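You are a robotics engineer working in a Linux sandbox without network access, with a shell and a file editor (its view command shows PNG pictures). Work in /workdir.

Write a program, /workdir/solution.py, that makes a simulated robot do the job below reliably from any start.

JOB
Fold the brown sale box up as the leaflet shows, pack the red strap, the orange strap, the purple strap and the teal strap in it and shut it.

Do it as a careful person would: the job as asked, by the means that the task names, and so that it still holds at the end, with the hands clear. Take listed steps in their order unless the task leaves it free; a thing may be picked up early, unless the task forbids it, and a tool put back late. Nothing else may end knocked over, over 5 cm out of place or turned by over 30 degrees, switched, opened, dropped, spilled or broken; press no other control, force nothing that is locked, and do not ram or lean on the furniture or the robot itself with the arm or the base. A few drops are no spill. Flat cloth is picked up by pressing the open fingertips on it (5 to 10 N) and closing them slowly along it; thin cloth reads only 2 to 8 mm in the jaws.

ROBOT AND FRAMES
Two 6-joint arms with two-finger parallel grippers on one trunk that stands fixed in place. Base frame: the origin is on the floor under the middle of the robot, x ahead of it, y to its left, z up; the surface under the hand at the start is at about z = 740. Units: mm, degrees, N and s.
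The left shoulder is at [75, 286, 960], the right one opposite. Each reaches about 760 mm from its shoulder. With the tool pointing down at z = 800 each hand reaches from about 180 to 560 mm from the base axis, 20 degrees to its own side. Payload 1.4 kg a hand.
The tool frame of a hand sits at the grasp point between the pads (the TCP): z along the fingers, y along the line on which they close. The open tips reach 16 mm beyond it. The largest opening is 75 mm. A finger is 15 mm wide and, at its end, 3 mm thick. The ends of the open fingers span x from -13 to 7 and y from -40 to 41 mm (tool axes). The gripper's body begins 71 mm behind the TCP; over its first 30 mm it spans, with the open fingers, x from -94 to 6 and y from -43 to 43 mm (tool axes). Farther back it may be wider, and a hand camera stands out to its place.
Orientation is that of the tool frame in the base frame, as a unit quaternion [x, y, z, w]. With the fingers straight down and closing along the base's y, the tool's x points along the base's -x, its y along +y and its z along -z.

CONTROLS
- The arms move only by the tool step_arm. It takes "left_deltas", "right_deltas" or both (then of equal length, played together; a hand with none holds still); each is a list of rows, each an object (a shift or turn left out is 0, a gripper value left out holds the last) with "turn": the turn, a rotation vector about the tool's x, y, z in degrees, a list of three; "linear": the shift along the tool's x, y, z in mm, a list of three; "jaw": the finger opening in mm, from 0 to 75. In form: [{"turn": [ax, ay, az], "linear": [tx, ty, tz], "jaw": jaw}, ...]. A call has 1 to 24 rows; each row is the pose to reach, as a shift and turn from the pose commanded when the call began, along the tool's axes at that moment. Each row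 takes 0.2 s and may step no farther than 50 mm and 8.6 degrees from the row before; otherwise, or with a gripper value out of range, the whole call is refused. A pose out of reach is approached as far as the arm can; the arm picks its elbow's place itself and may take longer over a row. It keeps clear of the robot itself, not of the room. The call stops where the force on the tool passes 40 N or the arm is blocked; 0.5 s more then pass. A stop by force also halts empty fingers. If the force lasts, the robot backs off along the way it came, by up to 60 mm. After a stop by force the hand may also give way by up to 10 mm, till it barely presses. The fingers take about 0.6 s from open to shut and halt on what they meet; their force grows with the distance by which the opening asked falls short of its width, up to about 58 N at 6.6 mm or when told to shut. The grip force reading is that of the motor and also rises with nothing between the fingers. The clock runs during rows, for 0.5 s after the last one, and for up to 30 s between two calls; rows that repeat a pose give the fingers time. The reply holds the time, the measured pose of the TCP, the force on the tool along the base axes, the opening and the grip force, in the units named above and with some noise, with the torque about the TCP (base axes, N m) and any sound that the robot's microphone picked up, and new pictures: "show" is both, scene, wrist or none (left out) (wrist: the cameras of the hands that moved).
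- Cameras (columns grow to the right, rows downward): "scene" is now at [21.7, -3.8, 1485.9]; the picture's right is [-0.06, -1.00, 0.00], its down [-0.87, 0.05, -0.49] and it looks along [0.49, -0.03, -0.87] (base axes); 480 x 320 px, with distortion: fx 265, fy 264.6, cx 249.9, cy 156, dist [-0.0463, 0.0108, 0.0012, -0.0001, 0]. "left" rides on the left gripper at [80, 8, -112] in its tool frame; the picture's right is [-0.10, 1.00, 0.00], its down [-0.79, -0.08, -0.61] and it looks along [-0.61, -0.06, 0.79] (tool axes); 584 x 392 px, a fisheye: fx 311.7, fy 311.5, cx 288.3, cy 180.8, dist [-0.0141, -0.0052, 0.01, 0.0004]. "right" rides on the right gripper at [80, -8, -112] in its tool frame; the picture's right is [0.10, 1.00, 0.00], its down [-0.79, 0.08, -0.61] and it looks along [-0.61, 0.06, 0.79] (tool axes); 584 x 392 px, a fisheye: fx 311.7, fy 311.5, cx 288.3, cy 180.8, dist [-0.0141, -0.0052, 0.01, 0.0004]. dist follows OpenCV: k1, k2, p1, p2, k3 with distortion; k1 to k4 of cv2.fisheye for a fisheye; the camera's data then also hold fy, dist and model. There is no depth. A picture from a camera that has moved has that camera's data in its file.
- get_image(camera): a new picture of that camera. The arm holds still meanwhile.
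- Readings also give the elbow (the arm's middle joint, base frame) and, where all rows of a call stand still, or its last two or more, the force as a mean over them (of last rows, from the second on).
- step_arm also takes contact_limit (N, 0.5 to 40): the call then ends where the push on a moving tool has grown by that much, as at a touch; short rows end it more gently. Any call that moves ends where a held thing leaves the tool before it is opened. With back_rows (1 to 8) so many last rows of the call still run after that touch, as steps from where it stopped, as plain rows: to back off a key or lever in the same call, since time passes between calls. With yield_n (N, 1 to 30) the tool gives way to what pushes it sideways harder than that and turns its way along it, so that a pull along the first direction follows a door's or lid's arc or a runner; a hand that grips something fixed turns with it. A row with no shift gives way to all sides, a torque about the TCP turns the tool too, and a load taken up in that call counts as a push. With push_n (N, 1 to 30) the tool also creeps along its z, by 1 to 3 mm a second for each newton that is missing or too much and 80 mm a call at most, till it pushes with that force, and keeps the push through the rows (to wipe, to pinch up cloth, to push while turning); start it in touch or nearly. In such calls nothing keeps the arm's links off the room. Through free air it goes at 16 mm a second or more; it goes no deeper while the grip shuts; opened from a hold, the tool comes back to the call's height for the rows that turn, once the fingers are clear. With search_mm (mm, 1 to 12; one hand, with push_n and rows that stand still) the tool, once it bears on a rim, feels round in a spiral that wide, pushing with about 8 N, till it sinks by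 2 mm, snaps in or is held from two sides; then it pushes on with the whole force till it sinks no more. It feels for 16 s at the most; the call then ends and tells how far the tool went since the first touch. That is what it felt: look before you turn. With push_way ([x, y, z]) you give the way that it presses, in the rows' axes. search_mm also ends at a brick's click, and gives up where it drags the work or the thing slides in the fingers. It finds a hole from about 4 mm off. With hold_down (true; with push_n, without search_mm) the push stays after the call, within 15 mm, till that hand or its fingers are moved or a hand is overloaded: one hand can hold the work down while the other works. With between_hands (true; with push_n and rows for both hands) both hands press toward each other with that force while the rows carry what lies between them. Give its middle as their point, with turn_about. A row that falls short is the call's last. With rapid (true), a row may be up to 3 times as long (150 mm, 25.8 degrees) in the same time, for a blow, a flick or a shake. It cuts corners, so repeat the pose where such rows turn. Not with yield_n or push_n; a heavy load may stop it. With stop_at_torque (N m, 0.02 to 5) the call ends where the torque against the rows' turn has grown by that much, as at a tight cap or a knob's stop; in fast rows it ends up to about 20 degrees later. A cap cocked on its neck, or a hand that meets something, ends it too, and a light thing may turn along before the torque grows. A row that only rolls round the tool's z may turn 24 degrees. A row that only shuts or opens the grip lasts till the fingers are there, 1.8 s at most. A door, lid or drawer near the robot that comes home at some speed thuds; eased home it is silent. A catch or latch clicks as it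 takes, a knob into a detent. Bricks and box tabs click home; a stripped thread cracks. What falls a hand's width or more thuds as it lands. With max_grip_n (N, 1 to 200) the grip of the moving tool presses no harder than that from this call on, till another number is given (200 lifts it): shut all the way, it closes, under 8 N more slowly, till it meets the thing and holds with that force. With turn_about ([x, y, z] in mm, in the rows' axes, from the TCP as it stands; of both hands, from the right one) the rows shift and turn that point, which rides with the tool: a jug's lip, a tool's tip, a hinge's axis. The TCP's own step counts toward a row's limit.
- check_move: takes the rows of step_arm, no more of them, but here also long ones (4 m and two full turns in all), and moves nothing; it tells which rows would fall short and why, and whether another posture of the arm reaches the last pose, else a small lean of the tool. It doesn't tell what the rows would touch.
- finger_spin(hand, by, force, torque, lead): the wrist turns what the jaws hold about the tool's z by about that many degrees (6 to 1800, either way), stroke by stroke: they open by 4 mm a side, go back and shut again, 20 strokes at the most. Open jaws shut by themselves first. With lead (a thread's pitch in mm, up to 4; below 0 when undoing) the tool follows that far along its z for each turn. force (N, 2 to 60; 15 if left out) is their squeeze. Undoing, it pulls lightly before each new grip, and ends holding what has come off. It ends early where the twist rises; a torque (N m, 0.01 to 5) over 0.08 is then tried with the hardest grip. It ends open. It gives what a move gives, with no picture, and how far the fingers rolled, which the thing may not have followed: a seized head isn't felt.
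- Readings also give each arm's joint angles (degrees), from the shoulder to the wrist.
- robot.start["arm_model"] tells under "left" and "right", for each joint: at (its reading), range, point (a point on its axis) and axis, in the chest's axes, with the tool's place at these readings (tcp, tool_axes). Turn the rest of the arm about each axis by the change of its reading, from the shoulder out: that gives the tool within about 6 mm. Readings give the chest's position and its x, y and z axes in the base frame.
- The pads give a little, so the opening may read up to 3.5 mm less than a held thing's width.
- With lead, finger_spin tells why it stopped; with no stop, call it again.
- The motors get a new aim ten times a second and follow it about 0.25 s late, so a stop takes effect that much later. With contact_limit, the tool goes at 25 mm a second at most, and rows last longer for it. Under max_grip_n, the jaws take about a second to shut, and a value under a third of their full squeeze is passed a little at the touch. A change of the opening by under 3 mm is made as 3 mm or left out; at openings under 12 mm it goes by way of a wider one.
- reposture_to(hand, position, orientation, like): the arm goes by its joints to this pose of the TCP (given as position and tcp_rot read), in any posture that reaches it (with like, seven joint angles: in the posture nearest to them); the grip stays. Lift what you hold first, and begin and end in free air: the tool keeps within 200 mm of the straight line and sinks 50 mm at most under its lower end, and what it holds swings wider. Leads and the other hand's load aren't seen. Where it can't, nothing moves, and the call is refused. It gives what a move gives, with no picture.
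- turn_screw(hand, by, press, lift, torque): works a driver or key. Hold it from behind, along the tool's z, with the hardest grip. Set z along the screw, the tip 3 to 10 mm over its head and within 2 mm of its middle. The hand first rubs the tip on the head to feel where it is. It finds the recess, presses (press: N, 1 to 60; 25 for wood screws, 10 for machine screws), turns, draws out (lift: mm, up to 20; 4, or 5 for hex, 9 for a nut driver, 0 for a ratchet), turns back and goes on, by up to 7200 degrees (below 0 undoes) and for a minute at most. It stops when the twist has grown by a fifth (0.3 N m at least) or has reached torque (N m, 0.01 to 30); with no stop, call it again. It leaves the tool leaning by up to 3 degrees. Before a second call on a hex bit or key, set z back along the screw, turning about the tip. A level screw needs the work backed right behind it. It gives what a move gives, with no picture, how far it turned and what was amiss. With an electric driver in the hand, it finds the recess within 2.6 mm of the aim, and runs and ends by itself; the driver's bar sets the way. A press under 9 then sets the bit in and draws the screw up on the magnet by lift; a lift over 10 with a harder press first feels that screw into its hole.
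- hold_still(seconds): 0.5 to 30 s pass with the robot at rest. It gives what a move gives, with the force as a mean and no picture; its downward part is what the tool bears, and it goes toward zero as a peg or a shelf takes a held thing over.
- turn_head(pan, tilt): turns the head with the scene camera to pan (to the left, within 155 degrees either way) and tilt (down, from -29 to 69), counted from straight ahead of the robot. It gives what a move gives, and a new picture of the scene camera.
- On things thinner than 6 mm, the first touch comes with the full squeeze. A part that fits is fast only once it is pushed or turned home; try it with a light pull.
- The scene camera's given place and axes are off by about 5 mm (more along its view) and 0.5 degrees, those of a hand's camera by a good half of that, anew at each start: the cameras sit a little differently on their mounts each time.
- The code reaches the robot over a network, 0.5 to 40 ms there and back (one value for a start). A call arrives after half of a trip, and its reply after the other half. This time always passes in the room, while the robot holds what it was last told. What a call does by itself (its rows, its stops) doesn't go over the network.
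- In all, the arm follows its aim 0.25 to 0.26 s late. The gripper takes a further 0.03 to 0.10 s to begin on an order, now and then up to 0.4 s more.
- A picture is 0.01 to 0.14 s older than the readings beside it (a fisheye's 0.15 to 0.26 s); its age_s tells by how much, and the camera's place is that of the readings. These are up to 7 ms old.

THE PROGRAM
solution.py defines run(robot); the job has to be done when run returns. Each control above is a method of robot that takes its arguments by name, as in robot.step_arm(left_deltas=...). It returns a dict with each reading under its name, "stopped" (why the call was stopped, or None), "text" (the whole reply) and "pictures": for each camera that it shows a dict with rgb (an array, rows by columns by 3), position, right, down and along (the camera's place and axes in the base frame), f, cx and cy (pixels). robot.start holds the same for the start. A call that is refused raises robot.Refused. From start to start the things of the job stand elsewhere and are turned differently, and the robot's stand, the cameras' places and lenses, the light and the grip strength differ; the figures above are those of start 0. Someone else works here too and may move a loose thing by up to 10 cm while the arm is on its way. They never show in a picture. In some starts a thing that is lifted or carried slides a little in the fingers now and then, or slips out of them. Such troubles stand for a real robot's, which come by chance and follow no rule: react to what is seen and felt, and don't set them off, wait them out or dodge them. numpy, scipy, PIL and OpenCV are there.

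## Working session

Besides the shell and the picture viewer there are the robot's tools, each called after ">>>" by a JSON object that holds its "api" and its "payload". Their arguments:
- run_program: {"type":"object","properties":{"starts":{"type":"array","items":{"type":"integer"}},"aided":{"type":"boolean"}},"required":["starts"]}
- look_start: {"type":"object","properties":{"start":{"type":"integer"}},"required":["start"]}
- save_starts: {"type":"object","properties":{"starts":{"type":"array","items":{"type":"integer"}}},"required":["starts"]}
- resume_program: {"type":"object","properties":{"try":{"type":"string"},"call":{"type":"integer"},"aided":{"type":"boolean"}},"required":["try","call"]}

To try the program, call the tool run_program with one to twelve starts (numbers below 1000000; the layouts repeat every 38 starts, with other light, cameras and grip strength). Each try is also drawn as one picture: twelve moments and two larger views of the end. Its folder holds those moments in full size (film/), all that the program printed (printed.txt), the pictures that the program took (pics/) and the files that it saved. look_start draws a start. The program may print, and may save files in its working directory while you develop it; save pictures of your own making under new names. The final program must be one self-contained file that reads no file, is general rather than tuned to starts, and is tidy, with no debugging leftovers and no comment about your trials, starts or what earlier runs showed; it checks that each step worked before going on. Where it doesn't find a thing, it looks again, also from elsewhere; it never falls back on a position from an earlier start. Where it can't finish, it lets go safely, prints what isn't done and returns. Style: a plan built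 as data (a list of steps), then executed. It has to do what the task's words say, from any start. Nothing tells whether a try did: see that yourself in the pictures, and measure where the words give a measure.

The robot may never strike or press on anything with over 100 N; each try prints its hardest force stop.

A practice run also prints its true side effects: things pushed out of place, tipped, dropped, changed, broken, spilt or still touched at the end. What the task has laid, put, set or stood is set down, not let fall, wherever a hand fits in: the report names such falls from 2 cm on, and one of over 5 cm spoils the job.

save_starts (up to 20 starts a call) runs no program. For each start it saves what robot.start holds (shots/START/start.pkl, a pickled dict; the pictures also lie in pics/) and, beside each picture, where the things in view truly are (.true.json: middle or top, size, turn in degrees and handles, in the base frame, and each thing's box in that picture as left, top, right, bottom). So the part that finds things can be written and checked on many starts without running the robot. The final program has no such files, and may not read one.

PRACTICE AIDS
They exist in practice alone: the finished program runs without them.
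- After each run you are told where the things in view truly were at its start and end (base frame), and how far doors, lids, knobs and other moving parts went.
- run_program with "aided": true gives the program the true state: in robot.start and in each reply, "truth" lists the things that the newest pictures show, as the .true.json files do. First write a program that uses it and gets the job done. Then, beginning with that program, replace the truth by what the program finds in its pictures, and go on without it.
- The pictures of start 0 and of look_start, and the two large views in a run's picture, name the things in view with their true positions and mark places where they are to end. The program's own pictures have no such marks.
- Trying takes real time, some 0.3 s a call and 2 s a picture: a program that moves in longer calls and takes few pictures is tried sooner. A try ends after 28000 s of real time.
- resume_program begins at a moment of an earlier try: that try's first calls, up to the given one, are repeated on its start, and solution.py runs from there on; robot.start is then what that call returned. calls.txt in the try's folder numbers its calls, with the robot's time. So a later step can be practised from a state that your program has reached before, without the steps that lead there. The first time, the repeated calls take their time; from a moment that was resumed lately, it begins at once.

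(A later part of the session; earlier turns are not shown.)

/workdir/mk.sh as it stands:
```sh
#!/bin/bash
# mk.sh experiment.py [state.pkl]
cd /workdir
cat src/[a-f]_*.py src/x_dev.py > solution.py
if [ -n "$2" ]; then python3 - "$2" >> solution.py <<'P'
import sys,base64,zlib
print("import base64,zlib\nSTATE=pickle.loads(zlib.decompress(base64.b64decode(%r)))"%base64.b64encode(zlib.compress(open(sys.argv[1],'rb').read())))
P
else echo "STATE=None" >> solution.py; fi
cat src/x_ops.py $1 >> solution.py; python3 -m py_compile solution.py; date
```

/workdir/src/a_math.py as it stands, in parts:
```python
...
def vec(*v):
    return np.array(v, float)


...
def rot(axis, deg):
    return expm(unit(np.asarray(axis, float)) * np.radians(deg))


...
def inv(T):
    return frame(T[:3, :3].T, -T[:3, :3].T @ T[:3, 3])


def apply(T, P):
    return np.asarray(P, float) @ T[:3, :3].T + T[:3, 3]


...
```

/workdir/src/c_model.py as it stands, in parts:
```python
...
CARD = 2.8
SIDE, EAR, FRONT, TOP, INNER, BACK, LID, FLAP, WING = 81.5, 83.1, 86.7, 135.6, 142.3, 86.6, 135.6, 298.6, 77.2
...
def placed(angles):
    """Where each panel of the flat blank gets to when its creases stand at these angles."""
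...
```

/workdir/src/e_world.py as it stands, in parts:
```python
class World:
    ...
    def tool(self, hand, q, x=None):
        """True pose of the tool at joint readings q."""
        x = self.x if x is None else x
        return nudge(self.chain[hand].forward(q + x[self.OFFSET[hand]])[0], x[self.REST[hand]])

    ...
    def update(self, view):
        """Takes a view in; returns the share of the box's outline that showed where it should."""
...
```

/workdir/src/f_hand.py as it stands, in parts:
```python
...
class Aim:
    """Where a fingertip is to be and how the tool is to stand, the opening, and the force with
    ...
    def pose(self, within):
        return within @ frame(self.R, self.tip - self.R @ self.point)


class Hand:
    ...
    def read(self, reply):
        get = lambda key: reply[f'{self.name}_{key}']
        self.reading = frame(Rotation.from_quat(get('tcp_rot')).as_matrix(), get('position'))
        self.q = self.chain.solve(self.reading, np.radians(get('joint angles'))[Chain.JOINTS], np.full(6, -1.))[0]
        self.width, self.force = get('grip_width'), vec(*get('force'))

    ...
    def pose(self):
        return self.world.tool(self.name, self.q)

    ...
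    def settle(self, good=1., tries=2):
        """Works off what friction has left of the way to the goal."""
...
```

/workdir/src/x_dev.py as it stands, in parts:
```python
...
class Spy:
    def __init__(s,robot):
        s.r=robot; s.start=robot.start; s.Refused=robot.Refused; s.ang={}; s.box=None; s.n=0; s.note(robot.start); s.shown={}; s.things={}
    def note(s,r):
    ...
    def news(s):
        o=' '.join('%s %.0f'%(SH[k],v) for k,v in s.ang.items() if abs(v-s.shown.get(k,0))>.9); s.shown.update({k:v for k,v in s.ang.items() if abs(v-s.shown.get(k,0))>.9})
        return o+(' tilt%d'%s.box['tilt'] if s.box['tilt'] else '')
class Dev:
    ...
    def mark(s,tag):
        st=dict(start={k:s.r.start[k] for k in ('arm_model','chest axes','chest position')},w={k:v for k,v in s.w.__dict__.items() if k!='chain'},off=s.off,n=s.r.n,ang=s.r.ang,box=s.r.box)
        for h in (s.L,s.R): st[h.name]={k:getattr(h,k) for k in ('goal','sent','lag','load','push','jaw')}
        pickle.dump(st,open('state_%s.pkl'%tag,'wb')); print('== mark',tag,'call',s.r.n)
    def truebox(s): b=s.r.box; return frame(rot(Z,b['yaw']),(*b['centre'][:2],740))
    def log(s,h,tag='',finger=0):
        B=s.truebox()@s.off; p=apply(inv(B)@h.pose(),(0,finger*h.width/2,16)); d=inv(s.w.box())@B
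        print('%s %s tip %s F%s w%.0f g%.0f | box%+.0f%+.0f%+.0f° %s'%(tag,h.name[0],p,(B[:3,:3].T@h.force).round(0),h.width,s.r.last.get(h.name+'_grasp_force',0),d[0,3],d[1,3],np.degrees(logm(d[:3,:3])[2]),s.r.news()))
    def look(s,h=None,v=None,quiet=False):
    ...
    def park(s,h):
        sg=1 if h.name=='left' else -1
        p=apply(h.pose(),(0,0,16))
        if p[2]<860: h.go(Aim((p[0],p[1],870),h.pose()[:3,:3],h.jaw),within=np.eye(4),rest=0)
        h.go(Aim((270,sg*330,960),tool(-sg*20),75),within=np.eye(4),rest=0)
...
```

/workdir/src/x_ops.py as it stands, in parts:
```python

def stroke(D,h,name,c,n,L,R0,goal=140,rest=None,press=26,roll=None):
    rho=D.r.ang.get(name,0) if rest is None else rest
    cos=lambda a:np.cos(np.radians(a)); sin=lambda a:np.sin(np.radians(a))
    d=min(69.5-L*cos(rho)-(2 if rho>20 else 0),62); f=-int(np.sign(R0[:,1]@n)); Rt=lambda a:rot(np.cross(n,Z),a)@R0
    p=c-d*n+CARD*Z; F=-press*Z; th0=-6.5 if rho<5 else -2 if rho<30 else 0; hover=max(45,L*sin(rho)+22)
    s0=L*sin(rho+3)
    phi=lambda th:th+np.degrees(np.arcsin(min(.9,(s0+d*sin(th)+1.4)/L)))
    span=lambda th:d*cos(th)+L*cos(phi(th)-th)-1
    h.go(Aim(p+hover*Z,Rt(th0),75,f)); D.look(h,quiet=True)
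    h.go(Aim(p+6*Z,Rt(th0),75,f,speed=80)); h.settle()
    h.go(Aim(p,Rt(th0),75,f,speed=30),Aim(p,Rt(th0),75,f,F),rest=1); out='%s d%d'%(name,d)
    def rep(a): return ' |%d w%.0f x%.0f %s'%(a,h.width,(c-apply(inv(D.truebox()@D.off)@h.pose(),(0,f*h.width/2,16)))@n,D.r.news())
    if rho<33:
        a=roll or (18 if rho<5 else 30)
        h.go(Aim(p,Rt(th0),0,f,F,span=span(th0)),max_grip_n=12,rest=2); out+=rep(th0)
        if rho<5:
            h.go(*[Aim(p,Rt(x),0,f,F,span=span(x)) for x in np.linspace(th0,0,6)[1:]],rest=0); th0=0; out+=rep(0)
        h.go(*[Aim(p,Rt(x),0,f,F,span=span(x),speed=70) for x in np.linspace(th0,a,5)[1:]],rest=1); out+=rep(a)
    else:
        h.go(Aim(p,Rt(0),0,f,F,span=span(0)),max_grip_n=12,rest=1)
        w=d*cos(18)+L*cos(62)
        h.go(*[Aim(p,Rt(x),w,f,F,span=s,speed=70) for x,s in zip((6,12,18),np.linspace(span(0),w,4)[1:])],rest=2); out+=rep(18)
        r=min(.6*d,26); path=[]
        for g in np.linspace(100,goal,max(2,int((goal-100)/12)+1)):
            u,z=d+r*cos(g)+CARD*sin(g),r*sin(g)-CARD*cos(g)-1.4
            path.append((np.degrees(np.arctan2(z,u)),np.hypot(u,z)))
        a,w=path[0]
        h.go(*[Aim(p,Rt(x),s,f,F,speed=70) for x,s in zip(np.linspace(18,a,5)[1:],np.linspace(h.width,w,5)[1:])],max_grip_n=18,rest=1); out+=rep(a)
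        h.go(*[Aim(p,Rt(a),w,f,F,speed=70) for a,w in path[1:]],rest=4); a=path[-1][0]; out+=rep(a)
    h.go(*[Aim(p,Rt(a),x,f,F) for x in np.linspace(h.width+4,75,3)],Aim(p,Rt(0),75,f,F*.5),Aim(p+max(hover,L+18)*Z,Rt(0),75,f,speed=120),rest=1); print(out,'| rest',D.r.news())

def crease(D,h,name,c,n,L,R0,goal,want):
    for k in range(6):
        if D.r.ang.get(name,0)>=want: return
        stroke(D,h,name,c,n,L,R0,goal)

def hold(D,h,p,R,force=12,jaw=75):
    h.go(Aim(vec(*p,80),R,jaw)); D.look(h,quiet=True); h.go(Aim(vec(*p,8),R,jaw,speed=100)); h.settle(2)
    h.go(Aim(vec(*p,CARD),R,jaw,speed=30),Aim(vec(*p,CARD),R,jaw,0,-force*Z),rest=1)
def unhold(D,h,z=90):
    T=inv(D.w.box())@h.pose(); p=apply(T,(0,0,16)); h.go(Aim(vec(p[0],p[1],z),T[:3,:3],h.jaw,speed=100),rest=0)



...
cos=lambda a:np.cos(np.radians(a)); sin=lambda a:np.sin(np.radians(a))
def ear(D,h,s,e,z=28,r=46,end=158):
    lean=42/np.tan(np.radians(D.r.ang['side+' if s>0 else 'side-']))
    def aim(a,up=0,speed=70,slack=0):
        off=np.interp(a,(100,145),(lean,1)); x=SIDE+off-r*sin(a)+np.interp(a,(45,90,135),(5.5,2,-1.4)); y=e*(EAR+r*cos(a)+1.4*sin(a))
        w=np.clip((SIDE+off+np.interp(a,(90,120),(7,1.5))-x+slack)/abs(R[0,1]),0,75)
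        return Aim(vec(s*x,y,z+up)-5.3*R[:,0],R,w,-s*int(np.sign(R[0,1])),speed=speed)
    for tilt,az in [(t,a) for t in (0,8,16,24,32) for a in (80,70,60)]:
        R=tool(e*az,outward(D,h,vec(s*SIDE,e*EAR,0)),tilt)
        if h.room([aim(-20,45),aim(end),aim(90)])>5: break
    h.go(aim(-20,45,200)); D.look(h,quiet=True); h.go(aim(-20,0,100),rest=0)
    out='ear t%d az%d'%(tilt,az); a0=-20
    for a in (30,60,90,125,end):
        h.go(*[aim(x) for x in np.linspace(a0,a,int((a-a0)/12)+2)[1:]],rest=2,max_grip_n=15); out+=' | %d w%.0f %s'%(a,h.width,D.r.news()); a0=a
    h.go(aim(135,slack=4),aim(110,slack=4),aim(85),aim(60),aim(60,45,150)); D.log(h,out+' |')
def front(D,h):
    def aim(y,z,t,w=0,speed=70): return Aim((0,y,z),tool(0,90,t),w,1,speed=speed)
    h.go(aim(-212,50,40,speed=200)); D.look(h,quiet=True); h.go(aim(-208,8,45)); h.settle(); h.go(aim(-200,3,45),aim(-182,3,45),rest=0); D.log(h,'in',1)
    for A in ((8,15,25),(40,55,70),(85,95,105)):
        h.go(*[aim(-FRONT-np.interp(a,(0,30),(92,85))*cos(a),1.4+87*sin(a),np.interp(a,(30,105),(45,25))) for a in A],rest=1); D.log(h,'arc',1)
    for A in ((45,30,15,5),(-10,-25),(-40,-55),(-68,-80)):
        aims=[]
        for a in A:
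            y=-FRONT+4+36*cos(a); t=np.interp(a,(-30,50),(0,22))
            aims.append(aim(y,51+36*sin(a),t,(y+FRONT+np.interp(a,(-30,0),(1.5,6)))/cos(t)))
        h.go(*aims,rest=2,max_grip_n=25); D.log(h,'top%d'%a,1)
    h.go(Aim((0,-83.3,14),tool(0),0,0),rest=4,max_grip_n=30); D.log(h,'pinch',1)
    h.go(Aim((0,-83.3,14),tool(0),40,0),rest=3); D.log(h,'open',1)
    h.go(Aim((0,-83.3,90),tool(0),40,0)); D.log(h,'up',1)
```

>>> {"api": "resume_program", "payload": {"try": "030_start1", "call": 123, "aided": true}}

```text
start 1: the program ran to its end; ended at 338 s after 87 calls; force stops 0; side effects: none; picture: runs/035_start1/film.png
truly, at the start (base frame, mm): brown sale box middle [390.0, -96.0, 741.0], turned 1.0 degrees; red strap middle [642.0, 340.0, 750.0], turned 92.0 degrees; brown sale box inside top [390.0, -94.0, 743.0], turned 1.0 degrees; orange strap middle [520.0, 357.0, 750.0], turned -107.0 degrees; purple strap middle [430.0, -369.0, 750.0], turned 40.0 degrees; teal strap middle [517.0, -411.0, 750.0], turned 61.0 degrees; brown sale box left lid wing middle [289.0, 122.0, 741.0], turned to 0.0 degrees (shut 90.0, open 0.0); brown sale box lid middle [385.0, 121.0, 741.0], turned to 0.0 degrees (shut 90.0, open 0.0); brown sale box left back ear middle [282.0, 12.0, 741.0], turned to 0.0 degrees (shut 90.0, open 0.0); brown sale box back wall middle [387.0, 15.0, 741.0], turned to -0.0 degrees (shut 90.0, open 0.0); brown sale box left front ear middle [287.0, -211.0, 741.0], turned to -0.0 degrees (shut 90.0, open 0.0); brown sale box front wall middle [393.0, -207.0, 741.0], turned to -0.0 degrees (shut 90.0, open 0.0); brown sale box wall top middle [394.0, -235.0, 741.0], turned to -0.0 degrees (shut 90.0, open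 0.0); brown sale box inner wall middle [395.0, -263.0, 741.0], turned to 0.0 degrees (shut 90.0, open 0.0); brown sale box lid flap middle [382.0, 222.0, 741.0], turned to 0.0 degrees (shut 90.0, open 0.0); brown sale box left side middle [284.0, -99.0, 741.0], turned to -0.0 degrees (shut 90.0, open 0.0)
truly, at the end (base frame, mm): brown sale box middle [388.0, -73.0, 742.0], turned -1.0 degrees; red strap middle [642.0, 340.0, 750.0], turned 92.0 degrees; brown sale box inside top [388.0, -72.0, 743.0], turned -1.0 degrees; orange strap middle [520.0, 357.0, 750.0], turned -107.0 degrees; purple strap middle [430.0, -369.0, 750.0], turned 40.0 degrees; teal strap middle [517.0, -411.0, 750.0], turned 61.0 degrees; brown sale box left front ear middle [316.0, -159.0, 777.0], turned to 81.8 degrees (shut 90.0, open 0.0); brown sale box inner wall middle [384.0, -238.0, 750.0], turned to 19.5 degrees (shut 90.0, open 0.0); brown sale box lid flap middle [395.0, 245.0, 742.0], turned to 0.0 degrees (shut 90.0, open 0.0); brown sale box wall top middle [385.0, -212.0, 742.0], turned to 0.3 degrees (shut 90.0, open 0.0); brown sale box left lid wing middle [297.0, 149.0, 742.0], turned to 0.0 degrees (shut 90.0, open 0.0); brown sale box front wall middle [385.0, -185.0, 742.0], turned to -0.0 degrees (shut 90.0, open 0.0); brown sale box right front ear middle [446.0, -164.0, 772.0], turned to 77.5 degrees (shut 90.0, open 0.0); brown sale box lid middle [393.0, 144.0, 741.0], turned to 0.0 degrees (shut 90.0, open 0.0); brown sale box left side middle [294.0, -71.0, 763.0], turned to 58.8 degrees (shut 90.0, open 0.0); brown sale box left back ear middle [317.0, 23.0, 775.0], turned to 64.7 degrees (shut 90.0, open 0.0)
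truly, parts that move: brown sale box left lid wing turns from 90 (shut) to 0 (open) degrees: 0 at the start, 0 to 0 on the way, 0 at the end; brown sale box lid turns from 90 (shut) to 0 (open) degrees: 0 at the start, 0 to 0.1 on the way, 0 at the end; brown sale box left back ear turns from 90 (shut) to 0 (open) degrees: 0 at the start, 0 to 154.9 on the way, 64.7 at the end; brown sale box back wall turns from 90 (shut) to 0 (open) degrees: -0 at the start, -0.3 to -0 on the way, 0 at the end; brown sale box left front ear turns from 90 (shut) to 0 (open) degrees: -0 at the start, -0 to 165.4 on the way, 81.8 at the end; brown sale box front wall turns from 90 (shut) to 0 (open) degrees: -0 at the start, -0.1 to 0.2 on the way, -0 at the end; brown sale box wall top turns from 90 (shut) to 0 (open) degrees: -0 at the start, -0 to 13.9 on the way, 0.3 at the end; brown sale box inner wall turns from 90 (shut) to 0 (open) degrees: 0 at the start, -0.2 to 46.5 on the way, 19.5 at the end
ear t0 az80 | 30 w25 S- 74 FE+ 20 S+ 75 | 60 w43 FE+ 50 S+ 85 | 90 w51 FE+ 82 S+ 83 | 125 w40 FE+ 119 S+ 81 | 158 w20 FE+ 156 S+ 87 | r tip [  80.6 -113.4   70.3] F[-1.  0. -2.] w42 g0 | box+0+0+0° FE+ 78
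ear t0 az80 | 30 w25 FE- 16 | 60 w42 FE- 49 | 90 w50 FE- 85 S- 84 | 125 w42 FE- 121 S- 80 | 158 w18 FE- 165 S- 88 | r tip [ -77.4 -117.9   71.7] F[-0.  1. -2.] w45 g0 | box+0-0+0° FE- 83
== mark fe call 150
ear t0 az70 | 30 w26 S- 73 S+ 77 BE+ 18 | 60 w45 S+ 79 BE+ 50 | 90 w53 S+ 77 BE+ 85 | 125 w40 BE+ 127 | 158 w19 S+ 82 BE+ 162 | l tip [ 84.3 103.7  71.1] F[ 2. -1. -2.] w45 g0 | box+0+0-0° S+ 73 BE+ 81
ear t0 az60 | 30 w28 BE- 22 S- 85 | 60 w49 BE- 52 S- 90 | 90 w57 BE- 92 | 125 w45 BE- 121 S- 72 | 158 w24 BE- 155 S- 60 | l tip [-72.4 123.   72.1] F[-1. -1. -3.] w50 g0 | box+0+0-0° BE- 64 S- 59
== mark be call 179
inner d20 |-6 w65 x15  |0 w64 x17 T 2 I 2 |26 w53 x11 T 14 I 22 FE+ 105 S+ 76 | rest T 1 I 5 FE+ 78
inner d20 |-2 w67 x19  |32 w46 x4 T 7 I 36 FE+ 101 | rest T 0 I 13 FE+ 78 S+ 75
inner d21 |-2 w68 x20  |32 w44 x3 FE- 82 T 4 I 46 FE+ 98 S+ 77 BE+ 80 | rest T 0 I 20 FE+ 78 S+ 75
== mark in call 207
  look None 0.98 box [396.  -73.9] -1.3 err [-8.   0.7] 0.3
```

```bash
cd /workdir && python3 - <<'E'
s=open('src/x_ops.py').read()
s=s.replace("off=np.interp(a,(100,145),(lean,1))","off=np.interp(a,(135,155),(lean,1))").replace("np.interp(a,(90,120),(7,1.5))-x+slack","np.interp(a,(30,80,130,150),(7,16,16,1.5))-x+slack")
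s=s.replace("for a in (30,60,90,125,end):","for a in (60,130,end):").replace("h.go(aim(135,slack=4),aim(110,slack=4),","h.go(aim(145),aim(130),aim(110),")
s=s.replace("def hold(D,h,p,R,force=12,jaw=75):\n    h.go(Aim(vec(*p,80),R,jaw)); D.look(h,quiet=True); h.go","def hold(D,h,p,R,force=12,jaw=75):\n    h.go(Aim(vec(*p,90),R,jaw)); D.look(h,quiet=True); h.go")
open('src/x_ops.py','w').write(s)
E
cat > e.py <<'E'
def go(D,L,R):
    hold(D,R,(0,-112),tool(30))
    ear(D,L,-1,1)
    unhold(D,R); D.park(R); D.mark('be2')
    hold(D,L,(0,28),tool(-90,-90,40),15); D.mark('held')
    front(D,R); unhold(D,L); D.mark('front'); D.park(R); D.park(L); D.look()
E
./mk.sh e.py runs/035_start1/state_in.pkl
```

```text
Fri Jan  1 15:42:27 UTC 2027
```

>>> {"api": "resume_program", "payload": {"try": "035_start1", "call": 207, "aided": true}}

```text
start 1: the program ran to its end; ended at 406 s after 43 calls; force stops 0; side effects: none; picture: runs/036_start1/film.png
truly, at the start (base frame, mm): brown sale box middle [390.0, -96.0, 741.0], turned 1.0 degrees; red strap middle [642.0, 340.0, 750.0], turned 92.0 degrees; brown sale box inside top [390.0, -94.0, 743.0], turned 1.0 degrees; orange strap middle [520.0, 357.0, 750.0], turned -107.0 degrees; purple strap middle [430.0, -369.0, 750.0], turned 40.0 degrees; teal strap middle [517.0, -411.0, 750.0], turned 61.0 degrees; brown sale box left lid wing middle [289.0, 122.0, 741.0], turned to 0.0 degrees (shut 90.0, open 0.0); brown sale box lid middle [385.0, 121.0, 741.0], turned to 0.0 degrees (shut 90.0, open 0.0); brown sale box left back ear middle [282.0, 12.0, 741.0], turned to 0.0 degrees (shut 90.0, open 0.0); brown sale box back wall middle [387.0, 15.0, 741.0], turned to -0.0 degrees (shut 90.0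, open 0.0); brown sale box left front ear middle [287.0, -211.0, 741.0], turned to -0.0 degrees (shut 90.0, open 0.0); brown sale box front wall middle [393.0, -207.0, 741.0], turned to -0.0 degrees (shut 90.0, open 0.0); brown sale box wall top middle [394.0, -235.0, 741.0], turned to -0.0 degrees (shut 90.0, open 0.0); brown sale box inner wall middle [395.0, -263.0, 741.0], turned to 0.0 degrees (shut 90.0, open 0.0); brown sale box lid flap middle [382.0, 222.0, 741.0], turned to 0.0 degrees (shut 90.0, open 0.0); brown sale box left side middle [284.0, -99.0, 741.0], turned to -0.0 degrees (shut 90.0, open 0.0)
truly, at the end (base frame, mm): brown sale box middle [384.0, -68.0, 742.0], turned -1.0 degrees; red strap middle [642.0, 340.0, 750.0], turned 92.0 degrees; brown sale box inside top [384.0, -66.0, 743.0], turned -1.0 degrees; orange strap middle [520.0, 357.0, 750.0], turned -107.0 degrees; purple strap middle [430.0, -369.0, 750.0], turned 40.0 degrees; teal strap middle [517.0, -411.0, 750.0], turned 61.0 degrees; brown sale box inner wall middle [381.0, -185.0, 811.0], turned to 36.4 degrees (shut 90.0, open 0.0); brown sale box wall top middle [381.0, -186.0, 784.0], turned to 6.5 degrees (shut 90.0, open 0.0); brown sale box left front ear middle [322.0, -154.0, 773.0], turned to 82.7 degrees (shut 90.0, open 0.0); brown sale box lid flap middle [391.0, 250.0, 742.0], turned to 0.0 degrees (shut 90.0, open 0.0); brown sale box front wall middle [382.0, -169.0, 761.0], turned to 53.6 degrees (shut 90.0, open 0.0); brown sale box left lid wing middle [293.0, 154.0, 742.0], turned to 0.0 degrees (shut 90.0, open 0.0); brown sale box right front ear middle [442.0, -159.0, 772.0], turned to 77.6 degrees (shut 90.0, open 0.0); brown sale box lid middle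 [389.0, 149.0, 741.0], turned to -0.0 degrees (shut 90.0, open 0.0); brown sale box left side middle [296.0, -66.0, 765.0], turned to 74.9 degrees (shut 90.0, open 0.0); brown sale box right lid wing middle [485.0, 150.0, 742.0], turned to 0.0 degrees (shut 90.0, open 0.0)
truly, parts that move: brown sale box left lid wing turns from 90 (shut) to 0 (open) degrees: 0 at the start, 0 to 0 on the way, 0 at the end; brown sale box lid turns from 90 (shut) to 0 (open) degrees: 0 at the start, 0 to 0.1 on the way, -0 at the end; brown sale box left back ear turns from 90 (shut) to 0 (open) degrees: 0 at the start, 0 to 167.8 on the way, 87.5 at the end; brown sale box back wall turns from 90 (shut) to 0 (open) degrees: -0 at the start, -0.3 to -0 on the way, -0 at the end; brown sale box left front ear turns from 90 (shut) to 0 (open) degrees: -0 at the start, -0 to 165.4 on the way, 82.7 at the end; brown sale box front wall turns from 90 (shut) to 0 (open) degrees: -0 at the start, -0.1 to 95.7 on the way, 53.6 at the end; brown sale box wall top turns from 90 (shut) to 0 (open) degrees: -0 at the start, -2.4 to 17.9 on the way, 6.5 at the end; brown sale box inner wall turns from 90 (shut) to 0 (open) degrees: 0 at the start, -0.2 to 66.2 on the way, 36.4 at the end
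  look left 0.47 box [395.3 -73.8] -1.1 err [-7.3  0.6] 0.1 BE- 65 FE- 82 T -2 I 6 S- 59 FE+ 78 S+ 75 BE+ 80
ear t0 az60 | 60 w55 BE- 70 S- 60 | 130 w60 BE- 141 S- 62 | 158 w24 BE- 168 S- 80 | l tip [-87.5 125.   72.7] F[ 0. -1. -2.] w56 g0 | box+0+0-0° BE- 88 S- 70
== mark be2 call 222
== mark held call 228
in r tip [   1.6 -184.5    3.4] F[ 2. -2. -2.] w0 g0 | box+0+0-0° T 0 I 14
arc r tip [  -1.1 -168.1   32.9] F[ 2. -4. -2.] w0 g0 | box+0+0-0° F 7 T 8 I 31
arc r tip [   0.6 -123.7   77.6] F[ 1. -2. -2.] w0 g0 | box+0+0-0° F 46 T 11 I 36
arc r tip [  1.9 -68.9  85.9] F[-4. -2.  1.] w0 g0 | box+0+0-0° FE- 88 F 85 T 10 I 34 FE+ 88 S+ 73
top5 r tip [  1.7 -43.7  69.7] F[-3. -3.  6.] w46 g0 | box+0+0-0° FE- 109 F 96 T 16 I 50 S- 73 FE+ 109
top-25 r tip [  1.8 -42.6  66.5] F[-3. -3. 14.] w39 g0 | box+0+0-0° FE- 111 I 56 S- 74 FE+ 111 S+ 74
top-55 r tip [  2.6 -44.6  62.7] F[-1.  0. 20.] w27 g1 | box+0+0-0° FE- 112 T 15 I 61 S- 75 FE+ 112
top-80 r tip [  3.  -51.5  61.1] F[ 0.  3. 24.] w13 g0 | box+0+0-0° T 16 I 63 S+ 76
pinch r tip [  2.9 -63.4  59.2] F[ 1.  2. 22.] w0 g46 | box+0+0-0° FE- 114 T 18 S- 76 FE+ 113
open r tip [  3.4 -25.9  65.1] F[-1.  5. 22.] w39 g0 | box+0+0-0° FE- 112 F 94 I 66 FE+ 112 S+ 77
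up r tip [  0.2 -65.4  89. ] F[ 1.  1. -2.] w40 g0 | box+0+0-0° FE- 83 F 60 T 7 I 38 S- 75 FE+ 80 S+ 76
== mark front call 245
  look None 0.95 box [390.5 -68.5] -1.5 err [-6.5  0.3] 0.5 F 54 I 36 FE+ 78
```

```bash
cd /workdir && cat > e.py <<'E'
def go(D,L,R):
    D.r.ang.update({'side-':74.5})
    for g in (158,172,186): stroke(D,R,'side-',vec(-SIDE,-20,0),-X,49.5,tool(90),g); D.log(R)
E
./mk.sh e.py runs/030_start1/state_side-.pkl
```

```text
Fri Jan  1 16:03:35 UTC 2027
```

>>> {"api": "resume_program", "payload": {"try": "030_start1", "call": 123, "aided": true}}

```text
start 1: the program crashed; ended at 220 s after 19 calls; force stops 1, the hardest at 40 N; side effects: sale box is still touched; sale box left side is still touched; picture: runs/037_start1/film.png
truly, at the start (base frame, mm): brown sale box middle [390.0, -96.0, 741.0], turned 1.0 degrees; red strap middle [642.0, 340.0, 750.0], turned 92.0 degrees; brown sale box inside top [390.0, -94.0, 743.0], turned 1.0 degrees; orange strap middle [520.0, 357.0, 750.0], turned -107.0 degrees; purple strap middle [430.0, -369.0, 750.0], turned 40.0 degrees; teal strap middle [517.0, -411.0, 750.0], turned 61.0 degrees; brown sale box left lid wing middle [289.0, 122.0, 741.0], turned to 0.0 degrees (shut 90.0, open 0.0); brown sale box lid middle [385.0, 121.0, 741.0], turned to 0.0 degrees (shut 90.0, open 0.0); brown sale box left back ear middle [282.0, 12.0, 741.0], turned to 0.0 degrees (shut 90.0, open 0.0); brown sale box back wall middle [387.0, 15.0, 741.0], turned to -0.0 degrees (shut 90.0, open 0.0); brown sale box left front ear middle [287.0, -211.0, 741.0], turned to -0.0 degrees (shut 90.0, open 0.0); brown sale box front wall middle [393.0, -207.0, 741.0], turned to -0.0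 degrees (shut 90.0, open 0.0); brown sale box wall top middle [394.0, -235.0, 741.0], turned to -0.0 degrees (shut 90.0, open 0.0); brown sale box inner wall middle [395.0, -263.0, 741.0], turned to 0.0 degrees (shut 90.0, open 0.0); brown sale box lid flap middle [382.0, 222.0, 741.0], turned to 0.0 degrees (shut 90.0, open 0.0); brown sale box left side middle [284.0, -99.0, 741.0], turned to -0.0 degrees (shut 90.0, open 0.0)
truly, at the end (base frame, mm): brown sale box middle [377.0, -87.0, 741.0], turned 0.0 degrees; red strap middle [642.0, 340.0, 750.0], turned 92.0 degrees; brown sale box inside top [377.0, -85.0, 743.0], turned 0.0 degrees; orange strap middle [520.0, 357.0, 750.0], turned -107.0 degrees; purple strap middle [430.0, -369.0, 750.0], turned 40.0 degrees; teal strap middle [517.0, -411.0, 750.0], turned 61.0 degrees; brown sale box left side middle [292.0, -87.0, 766.0], turned to 81.1 degrees (shut 90.0, open 0.0); brown sale box left front ear middle [292.0, -200.0, 766.0], turned to -0.2 degrees (shut 90.0, open 0.0); brown sale box front wall middle [378.0, -198.0, 742.0], turned to 0.1 degrees (shut 90.0, open 0.0); brown sale box left back ear middle [291.0, 23.0, 766.0], turned to -0.2 degrees (shut 90.0, open 0.0); brown sale box wall top middle [378.0, -226.0, 742.0], turned to -0.0 degrees (shut 90.0, open 0.0); brown sale box back wall middle [377.0, 24.0, 742.0], turned to 0.3 degrees (shut 90.0, open 0.0); brown sale box right side middle [465.0, -87.0, 765.0], turned to 74.7 degrees (shut 90.0, open 0.0); brown sale box inner wall middle [378.0, -254.0, 742.0], turned to -0.0 degrees (shut 90.0, open 0.0); brown sale box right front ear middle [466.0, -199.0, 765.0], turned to 0.1 degrees (shut 90.0, open 0.0); brown sale box right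 back ear middle [465.0, 24.0, 765.0], turned to 0.1 degrees (shut 90.0, open 0.0)
truly, parts that move: brown sale box left lid wing turns from 90 (shut) to 0 (open) degrees: 0 at the start, 0 to 0 on the way, 0 at the end; brown sale box lid turns from 90 (shut) to 0 (open) degrees: 0 at the start, 0 to 0 on the way, 0 at the end; brown sale box left back ear turns from 90 (shut) to 0 (open) degrees: 0 at the start, -7.1 to 0.1 on the way, -0.2 at the end; brown sale box back wall turns from 90 (shut) to 0 (open) degrees: -0 at the start, -0 to 0.4 on the way, 0.3 at the end; brown sale box left front ear turns from 90 (shut) to 0 (open) degrees: -0 at the start, -7.1 to 0.1 on the way, -0.2 at the end; brown sale box front wall turns from 90 (shut) to 0 (open) degrees: -0 at the start, -0 to 0.1 on the way, 0.1 at the end; brown sale box wall top turns from 90 (shut) to 0 (open) degrees: -0 at the start, -0 to -0 on the way, -0 at the end; brown sale box inner wall turns from 90 (shut) to 0 (open) degrees: 0 at the start, 0 to 0 on the way, -0 at the end
   !! stop stopped in row 3 (right hand): the force on the tool passed its limit at 40 N (the readings are from after the
side- d54 |18 w74 x52 S- 79 S+ 75 |25 w59 x52 S- 102 |19 w34 x47 BE- -7 FE- -7 S- 138 | rest BE- -0 FE- -0 S- 77
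 r tip [-61.2 -19.   71.8] F[ 1.  0. -2.] w75 g0 | box-3+1-1° 
Traceback (most recent call last):
  File "solution.py", line 604, in run
    try: go(D,D.L,D.R)
         ~~^^^^^^^^^^^
  File "solution.py", line 688, in go
    for g in (158,172,186): stroke(D,R,'side-',vec(-SIDE,-20,0),-X,49.5,tool(90),g); D.log(R)
                            ~~~~~~^^^^^^^^^^^^^^^^^^^^^^^^^^^^^^^^^^^^^^^^^^^^^^^^^
  File "solution.py", line 631, in stroke
    h.go(*[Aim(p,Rt(x),w,f,F,span=s,speed=70) for x,s in zip((6,12,18),np.linspace(span(0),w,4)[1:])],rest=2); out+=rep(18)
    ~~~~^^^^^^^^^^^^^^^^^^^^^^^^^^^^^^^^^^^^^^^^^^^^^^^^^^^^^^^^^^^^^^^^^^^^^^^^^^^^^^^^^^^^^^^^^^^^^^^^^^^^^
  File "solution.py", line 484, in go
    return play({self: rows + rows[-1:] * rest}, **options)
  File "solution.py", line 521, in play
    reply = hand.robot.step_arm(**deltas, **options)
  File "solution.py", line 552, in f
    r=getattr(s.r,k)(**kw); s.n+=1; s.note(r); s.last=r; return r
Refused: 76.52509219690944 is not a number from 0 to 75
```

```bash
cd /workdir && cat > e.py <<'E'
def go(D,L,R):
    D.park(R); hold(D,L,(0,170),tool(-30),15); h=R
    A=lambda a,up=0:Aim(vec(-SIDE-38*cos(a)-3*sin(a),0,1.4+38*sin(a)-1.4*cos(a)+up),tool(90),0,speed=60)
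    h.go(A(50,50)); D.look(h); h.go(A(50),A(70),A(90),A(110),A(125))
    for a in (135,145,155,170,190,215):
        h.go(A(a) if a<=170 else A(170,170-a+10),rest=4); D.log(h,str(a))
    h.go(A(150),A(130),A(110),A(90),A(60),A(60,50)); D.log(h)
E
./mk.sh e.py runs/030_start1/state_side-.pkl
```

```text
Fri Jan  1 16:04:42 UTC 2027
```

>>> {"api": "resume_program", "payload": {"try": "030_start1", "call": 123, "aided": true}}

```text
start 1: the program crashed; ended at 219 s after 13 calls; force stops 0; side effects: sale box back is still touched; sale box lid is still touched; sale box left side is still touched; picture: runs/038_start1/film.png
truly, at the start (base frame, mm): brown sale box middle [390.0, -96.0, 741.0], turned 1.0 degrees; red strap middle [642.0, 340.0, 750.0], turned 92.0 degrees; brown sale box inside top [390.0, -94.0, 743.0], turned 1.0 degrees; orange strap middle [520.0, 357.0, 750.0], turned -107.0 degrees; purple strap middle [430.0, -369.0, 750.0], turned 40.0 degrees; teal strap middle [517.0, -411.0, 750.0], turned 61.0 degrees; brown sale box left lid wing middle [289.0, 122.0, 741.0], turned to 0.0 degrees (shut 90.0, open 0.0); brown sale box lid middle [385.0, 121.0, 741.0], turned to 0.0 degrees (shut 90.0, open 0.0); brown sale box left back ear middle [282.0, 12.0, 741.0], turned to 0.0 degrees (shut 90.0, open 0.0); brown sale box back wall middle [387.0, 15.0, 741.0], turned to -0.0 degrees (shut 90.0, open 0.0); brown sale box left front ear middle [287.0, -211.0, 741.0], turned to -0.0 degrees (shut 90.0, open 0.0); brown sale box front wall middle [393.0, -207.0, 741.0], turned to -0.0 degrees (shut 90.0, open 0.0); brown sale box wall top middle [394.0, -235.0, 741.0], turned to -0.0 degrees (shut 90.0, open 0.0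); brown sale box inner wall middle [395.0, -263.0, 741.0], turned to 0.0 degrees (shut 90.0, open 0.0); brown sale box lid flap middle [382.0, 222.0, 741.0], turned to 0.0 degrees (shut 90.0, open 0.0); brown sale box left side middle [284.0, -99.0, 741.0], turned to -0.0 degrees (shut 90.0, open 0.0)
truly, at the end (base frame, mm): brown sale box middle [381.0, -88.0, 742.0], turned 1.0 degrees; red strap middle [642.0, 340.0, 750.0], turned 92.0 degrees; brown sale box inside top [381.0, -86.0, 743.0], turned 1.0 degrees; orange strap middle [520.0, 357.0, 750.0], turned -107.0 degrees; purple strap middle [430.0, -369.0, 750.0], turned 40.0 degrees; teal strap middle [517.0, -411.0, 750.0], turned 61.0 degrees; brown sale box left side middle [311.0, -89.0, 763.0], turned to 118.7 degrees (shut 90.0, open 0.0); brown sale box lid middle [378.0, 129.0, 741.0], turned to 0.0 degrees (shut 90.0, open 0.0); brown sale box back wall middle [379.0, 23.0, 741.0], turned to -0.0 degrees (shut 90.0, open 0.0); brown sale box left back ear middle [310.0, 22.0, 763.0], turned to 0.1 degrees (shut 90.0, open 0.0); brown sale box left lid wing middle [282.0, 131.0, 741.0], turned to 0.0 degrees (shut 90.0, open 0.0); brown sale box left front ear middle [312.0, -201.0, 763.0], turned to 0.1 degrees (shut 90.0, open 0.0); brown sale box right back ear middle [467.0, 23.0, 765.0], turned to 0.1 degrees (shut 90.0, open 0.0); brown sale box right lid wing middle [474.0, 133.0, 742.0], turned to 0.0 degrees (shut 90.0, open 0.0); brown sale box front wall middle [382.0, -199.0, 742.0], turned to 0.0 degrees (shut 90.0, open 0.0); brown sale box lid flap middle [377.0, 230.0, 742.0], turned to 0.0 degrees (shut 90.0, open 0.0)
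truly, parts that move: brown sale box left lid wing turns from 90 (shut) to 0 (open) degrees: 0 at the start, 0 to 0 on the way, 0 at the end; brown sale box lid turns from 90 (shut) to 0 (open) degrees: 0 at the start, 0 to 0 on the way, 0 at the end; brown sale box left back ear turns from 90 (shut) to 0 (open) degrees: 0 at the start, 0 to 0.1 on the way, 0.1 at the end; brown sale box back wall turns from 90 (shut) to 0 (open) degrees: -0 at the start, -0 to -0 on the way, -0 at the end; brown sale box left front ear turns from 90 (shut) to 0 (open) degrees: -0 at the start, -0 to 0.1 on the way, 0.1 at the end; brown sale box front wall turns from 90 (shut) to 0 (open) degrees: -0 at the start, -0 to -0 on the way, 0 at the end; brown sale box wall top turns from 90 (shut) to 0 (open) degrees: -0 at the start, -0 to -0 on the way, -0 at the end; brown sale box inner wall turns from 90 (shut) to 0 (open) degrees: 0 at the start, 0 to 0 on the way, -0 at the end
  look right 0.67 box [389.8 -90. ] 1.1 err [-8.7  2.2] -0.1 S- 74 S+ 75
   !! right hand OOR: row 1 (row 1: the arm would meet the other arm; short by 4.0 mm and 0.0 degrees)
Traceback (most recent call last):
  File "solution.py", line 604, in run
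    try: go(D,D.L,D.R)
         ~~^^^^^^^^^^^
  File "solution.py", line 691, in go
    h.go(A(a) if a<=170 else A(170,170-a+10),rest=4); D.log(h,str(a))
    ~~~~^^^^^^^^^^^^^^^^^^^^^^^^^^^^^^^^^^^^^^^^^^^^
  File "solution.py", line 484, in go
    return play({self: rows + rows[-1:] * rest}, **options)
  File "solution.py", line 521, in play
    reply = hand.robot.step_arm(**deltas, **options)
  File "solution.py", line 552, in f
    r=getattr(s.r,k)(**kw); s.n+=1; s.note(r); s.last=r; return r
                                    ~~~~~~^^^
  File "solution.py", line 548, in note
    s.bad=getattr(s,'bad',0)+1
          ~~~~~~~~~~~~~~~~~~^~
TypeError: unsupported operand type(s) for +: 'function' and 'int'
```

```bash
cd /workdir && sed -i "s/s.bad=getattr(s,'bad',0)+1/s.bad+=1/; s/s.r=robot; s.start=robot.start;/s.r=robot; s.bad=0; s.start=robot.start;/" src/x_dev.py && sed -i 's/hold(D,L,(0,170),tool(-30),15)/hold(D,L,(0,150),tool(-90,-90,35),15)/' e.py && ./mk.sh e.py runs/030_start1/state_side-.pkl
```

```text
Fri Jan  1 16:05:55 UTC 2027
```

>>> {"api": "resume_program", "payload": {"try": "030_start1", "call": 123, "aided": true}}

```text
start 1: the program ran to its end; ended at 233 s after 19 calls; force stops 0; side effects: sale box lid is still touched; picture: runs/039_start1/film.png
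truly, at the start (base frame, mm): brown sale box middle [390.0, -96.0, 741.0], turned 1.0 degrees; red strap middle [642.0, 340.0, 750.0], turned 92.0 degrees; brown sale box inside top [390.0, -94.0, 743.0], turned 1.0 degrees; orange strap middle [520.0, 357.0, 750.0], turned -107.0 degrees; purple strap middle [430.0, -369.0, 750.0], turned 40.0 degrees; teal strap middle [517.0, -411.0, 750.0], turned 61.0 degrees; brown sale box left lid wing middle [289.0, 122.0, 741.0], turned to 0.0 degrees (shut 90.0, open 0.0); brown sale box lid middle [385.0, 121.0, 741.0], turned to 0.0 degrees (shut 90.0, open 0.0); brown sale box left back ear middle [282.0, 12.0, 741.0], turned to 0.0 degrees (shut 90.0, open 0.0); brown sale box back wall middle [387.0, 15.0, 741.0], turned to -0.0 degrees (shut 90.0, open 0.0); brown sale box left front ear middle [287.0, -211.0, 741.0], turned to -0.0 degrees (shut 90.0, open 0.0); brown sale box front wall middle [393.0, -207.0, 741.0], turned to -0.0 degrees (shut 90.0, open 0.0); brown sale box wall top middle [394.0, -235.0, 741.0], turned to -0.0 degrees (shut 90.0, open 0.0); brown sale box inner wall middle [395.0, -263.0, 741.0], turned to 0.0 degrees (shut 90.0, open 0.0); brown sale box lid flap middle [382.0, 222.0, 741.0], turned to 0.0 degrees (shut 90.0, open 0.0); brown sale box left side middle [284.0, -99.0, 741.0], turned to -0.0 degrees (shut 90.0, open 0.0)
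truly, at the end (base frame, mm): brown sale box middle [381.0, -88.0, 742.0], turned 1.0 degrees; red strap middle [642.0, 340.0, 750.0], turned 92.0 degrees; brown sale box inside top [381.0, -87.0, 743.0], turned 1.0 degrees; orange strap middle [520.0, 357.0, 750.0], turned -107.0 degrees; purple strap middle [430.0, -369.0, 750.0], turned 40.0 degrees; teal strap middle [517.0, -411.0, 750.0], turned 61.0 degrees; brown sale box back wall middle [380.0, 23.0, 741.0], turned to -0.0 degrees (shut 90.0, open 0.0); brown sale box lid middle [379.0, 129.0, 741.0], turned to 0.0 degrees (shut 90.0, open 0.0); brown sale box left side middle [297.0, -89.0, 766.0], turned to 85.6 degrees (shut 90.0, open 0.0); brown sale box left back ear middle [291.0, 21.0, 766.0], turned to -10.2 degrees (shut 90.0, open 0.0); brown sale box right back ear middle [467.0, 23.0, 765.0], turned to 0.1 degrees (shut 90.0, open 0.0); brown sale box left lid wing middle [282.0, 131.0, 742.0], turned to 0.1 degrees (shut 90.0, open 0.0); brown sale box right lid wing middle [475.0, 133.0, 742.0], turned to 0.1 degrees (shut 90.0, open 0.0); brown sale box left front ear middle [293.0, -201.0, 766.0], turned to -10.1 degrees (shut 90.0, open 0.0); brown sale box lid flap middle [378.0, 230.0, 742.0], turned to 0.0 degrees (shut 90.0, open 0.0); brown sale box front wall middle [382.0, -200.0, 742.0], turned to 0.0 degrees (shut 90.0, open 0.0)
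truly, parts that move: brown sale box left lid wing turns from 90 (shut) to 0 (open) degrees: 0 at the start, 0 to 0.1 on the way, 0.1 at the end; brown sale box lid turns from 90 (shut) to 0 (open) degrees: 0 at the start, 0 to 0 on the way, 0 at the end; brown sale box left back ear turns from 90 (shut) to 0 (open) degrees: 0 at the start, -26.1 to 0.1 on the way, -10.2 at the end; brown sale box back wall turns from 90 (shut) to 0 (open) degrees: -0 at the start, -0 to -0 on the way, -0 at the end; brown sale box left front ear turns from 90 (shut) to 0 (open) degrees: -0 at the start, -25.9 to 0.1 on the way, -10.1 at the end; brown sale box front wall turns from 90 (shut) to 0 (open) degrees: -0 at the start, -0 to -0 on the way, 0 at the end; brown sale box wall top turns from 90 (shut) to 0 (open) degrees: -0 at the start, -0 to -0 on the way, -0 at the end; brown sale box inner wall turns from 90 (shut) to 0 (open) degrees: 0 at the start, 0 to 0 on the way, -0 at the end
  look right 0.64 box [391.7 -95.9] -0.1 err [-10.7   7.8] 1.1 S- 74 S+ 75
135 r tip [-65.9  -0.9  31.9] F[-5. -1.  3.] w0 g0 | box+0+0+0° S- 124
145 r tip [-61.4  -0.8  28.5] F[-5. -1.  3.] w0 g0 | box+0+0+0° S- 134
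155 r tip [-59.7  -0.9  26.7] F[-7. -1.  6.] w0 g0 | box+0+0+0° BE- -3 FE- -2 S- 137
170 r tip [-58.2  -0.9  25.3] F[-6. -1. 10.] w0 g0 | box+0+0+0° BE- -7 FE- -7 S- 140
190 r tip [-57.6  -0.9  23.4] F[-4.  1. 16.] w0 g0 | box+0+0+0° BE- -13 FE- -13 S- 143
215 r tip [-55.7  -1.2  20. ] F[-5.  2. 28.] w0 g0 | box+0+0+0° BE- -26 FE- -26 S- 148
 r tip [-103.3    3.    82. ] F[-0. -1. -2.] w0 g0 | box+0+0+0° BE- -10 FE- -10 S- 86
```

```bash
cd /workdir && python3 - <<'E'
s=open('src/x_ops.py').read()
a=s.index('def stroke('); b=s.index('def hold(')
s=s[:a]+'''cos=lambda a:np.cos(np.radians(a)); sin=lambda a:np.sin(np.radians(a))
def stroke(D,h,name,c,n,L,R0,goal=140,rest=None,press=23,roll=None,flat=25,dwell=20):
    rho=D.r.ang.get(name,0) if rest is None else rest
    d=min(69.5-L*cos(rho)-(2 if rho>20 else 0),56); f=-int(np.sign(R0[:,1]@n)); Rt=lambda a:rot(np.cross(n,Z),a)@R0
    p=c-d*n+CARD*Z; F=-press*Z; th0=-6.5 if rho<5 else -2 if rho<30 else 0; hover=max(45,L*sin(rho)+22)
    s0=L*sin(rho+3)
    phi=lambda th:th+np.degrees(np.arcsin(min(.9,(s0+d*sin(th)+1.4)/L)))
    span=lambda th:min(75,d*cos(th)+L*cos(phi(th)-th)-1)
    h.go(Aim(p+hover*Z,Rt(th0),75,f)); D.look(h,quiet=True)
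    h.go(Aim(p+6*Z,Rt(th0),75,f,speed=80)); h.settle()
    if rho>=33: F=F*.7
    h.go(Aim(p,Rt(th0),75,f,speed=30),*[Aim(p,Rt(th0),75,f,F*k) for k in (.3,.55,.75,.9,1)],rest=0); out='%s d%d'%(name,d)
    def rep(a): return ' |%d w%.0f x%.0f %s'%(a,h.width,(c-apply(inv(D.truebox()@D.off)@h.pose(),(0,f*h.width/2,16)))@n,D.r.news())
    if rho<33:
        a=roll or (18 if rho<5 else 30)
        h.go(Aim(p,Rt(th0),0,f,F,span=span(th0)),max_grip_n=12,rest=2)
        h.go(*[Aim(p,Rt(x),0,f,F,span=span(x)) for x in np.linspace(th0,0,6)[1:]]*(rho<5),*[Aim(p,Rt(x),0,f,F,span=span(x),speed=70) for x in np.linspace(0,a,5)[1:]],rest=1); out+=rep(a)
        h.go(*[Aim(p,Rt(a),x,f,F) for x in np.linspace(min(75,h.width+4),75,3)],Aim(p,Rt(0),75,f,F*.5),Aim(p+max(hover,L+18)*Z,Rt(0),75,f,speed=120),rest=1)
    else:
        r=min(d-14,.68*L) if d>L*.85 else .6*d
        def on(g,r=r):
            u,z=d+r*cos(g)+CARD*sin(g),r*sin(g)-CARD*cos(g)-1.4
            return np.degrees(np.arctan2(z,u)),min(75,np.hypot(u,z))
        a=18; w=min(75,d*cos(18)+L*cos(62))
        if rho<55:
            h.go(Aim(p,Rt(0),0,f,F,span=span(0)),max_grip_n=12,rest=1)
            h.go(*[Aim(p,Rt(x),w,f,F,span=s,speed=70) for x,s in zip((6,12,18),np.linspace(span(0),w,4)[1:])],rest=2); out+=rep(18)
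        else: h.go(Aim(p,Rt(18),75,f,F,speed=70),rest=0)
        path=[*zip(np.linspace(18,on(100)[0],5)[1:],np.linspace(h.width,on(100)[1],5)[1:]),*[on(g) for g in (112,124,136,142)]]
        h.go(*[Aim(p,Rt(a),w,f,F,speed=70) for a,w in path],rest=3,max_grip_n=18); a,w=path[-1]; out+=rep(a)
        if d>L*.85:
            tip=lambda g:c+n*(r*cos(g)+CARD*sin(g))+Z*(1.4+r*sin(g)-CARD*cos(g))
            h.go(*[Aim(tip(142+(goal-142)*k),Rt(a+(5-a)*min(1,2*k)),w,-f,-Z*np.interp(k,(0,.3,1),(14,14,flat))) for k in np.linspace(0,1,8)[1:]],rest=dwell,max_grip_n=60); out+=rep(5)+' F%.0f'%h.force[2]
            h.go(Aim(tip(142),Rt(5),w,-f,speed=60),*[Aim(tip(g),Rt(5),w+(75-w)*k,-f,speed=100) for g,k in ((120,.5),(95,1),(65,1))],Aim(tip(65)+(L+20-tip(65)[2])*Z,Rt(5),75,-f,speed=120),rest=1)
        else: h.go(*[Aim(p,Rt(a),x,f,F) for x in np.linspace(min(75,h.width+4),75,3)],Aim(p,Rt(0),75,f,F*.5),Aim(p+max(hover,L+18)*Z,Rt(0),75,f,speed=120),rest=1)
    print(out,'| rest',D.r.news())

def crease(D,h,name,c,n,L,R0,goal,want,**k):
    for i in range(7):
        if D.r.ang.get(name,0)>=want: return
        stroke(D,h,name,c,n,L,R0,goal,**k)

'''+s[b:]
s=s[:s.index('def front(')]+'''def front(D,h):
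    def aim(y,z,t,w=0,speed=70): return Aim((0,y,z),tool(0,90,t),w,1,speed=speed)
    h.go(aim(-212,50,40,speed=200)); D.look(h,quiet=True); h.go(aim(-208,8,45)); h.settle(); h.go(aim(-200,3,45),aim(-182,3,45),rest=0); D.log(h,'in',1)
    h.go(*[aim(-FRONT-np.interp(a,(0,30),(92,85))*cos(a),1.4+87*sin(a),np.interp(a,(30,105),(45,25))) for a in (8,15,25,40,55,70,85,97)],rest=1); D.log(h,'arc',1)
    def over(G):
        T=np.interp(G,(45,90,180),(10,33,90)); F=np.interp(G,(45,110,160),(82,86,90)); r=np.interp(G,(45,100),(33,29))
        _,y,z=apply(placed(dict(front=F,top=T,inner=G-T))['inner'],(0,-INNER-r,0)); t=np.interp(G,(50,125),(22,0))
        return aim(y+np.interp(G,(45,90),(-3,0)),z,t,np.clip((y+FRONT+np.interp(G,(90,130),(7,2)))/cos(t),0,75))
    for A in ((55,70),(85,100),(115,130),(145,160),(170,180)):
        h.go(*[over(G) for G in A],rest=2,max_grip_n=25); D.log(h,'top%d'%A[-1],1)
    h.go(Aim((0,-83.3,18),tool(0),0,0),rest=4,max_grip_n=30); D.log(h,'pinch',1)
    h.go(Aim((0,-83.3,18),tool(0),40,0),rest=3); D.log(h,'open',1)
    h.go(Aim((0,-83.3,90),tool(0),40,0)); D.log(h,'up',1)
'''
open('src/x_ops.py','w').write(s)
E
cat > e.py <<'E'
def go(D,L,R):
    for s,m in ((-1,'-'),(1,'+')): stroke(D,R,'side'+m,vec(s*SIDE,-20,0),s*X,49.5,tool(90),148,rest=74.5)
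    D.mark('sides'); D.park(R)
    hold(D,L,(0,150),tool(-90,-90,30))
    for s in (1,-1): ear(D,R,s,-1)
    unhold(D,L); D.mark('fe'); D.park(L)
    hold(D,R,(0,-150),tool(90,90,30))
    for s in (1,-1): ear(D,L,s,1)
    unhold(D,R); D.park(L); D.mark('be')
    for roll in (26,32,32):
        rho=D.r.ang['inner']+D.r.ang['top']
        if rho<12: stroke(D,R,'inner',vec(-15,-INNER+3,0),-Y,49.3,tool(0),rest=rho,roll=roll)
    D.park(R); hold(D,L,(0,28),tool(-90,-90,40),15); D.mark('held')
    front(D,R); unhold(D,L); D.mark('front'); D.park(R); D.park(L); D.look()
E
./mk.sh e.py runs/030_start1/state_side-.pkl
```

```text
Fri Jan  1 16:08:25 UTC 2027
```

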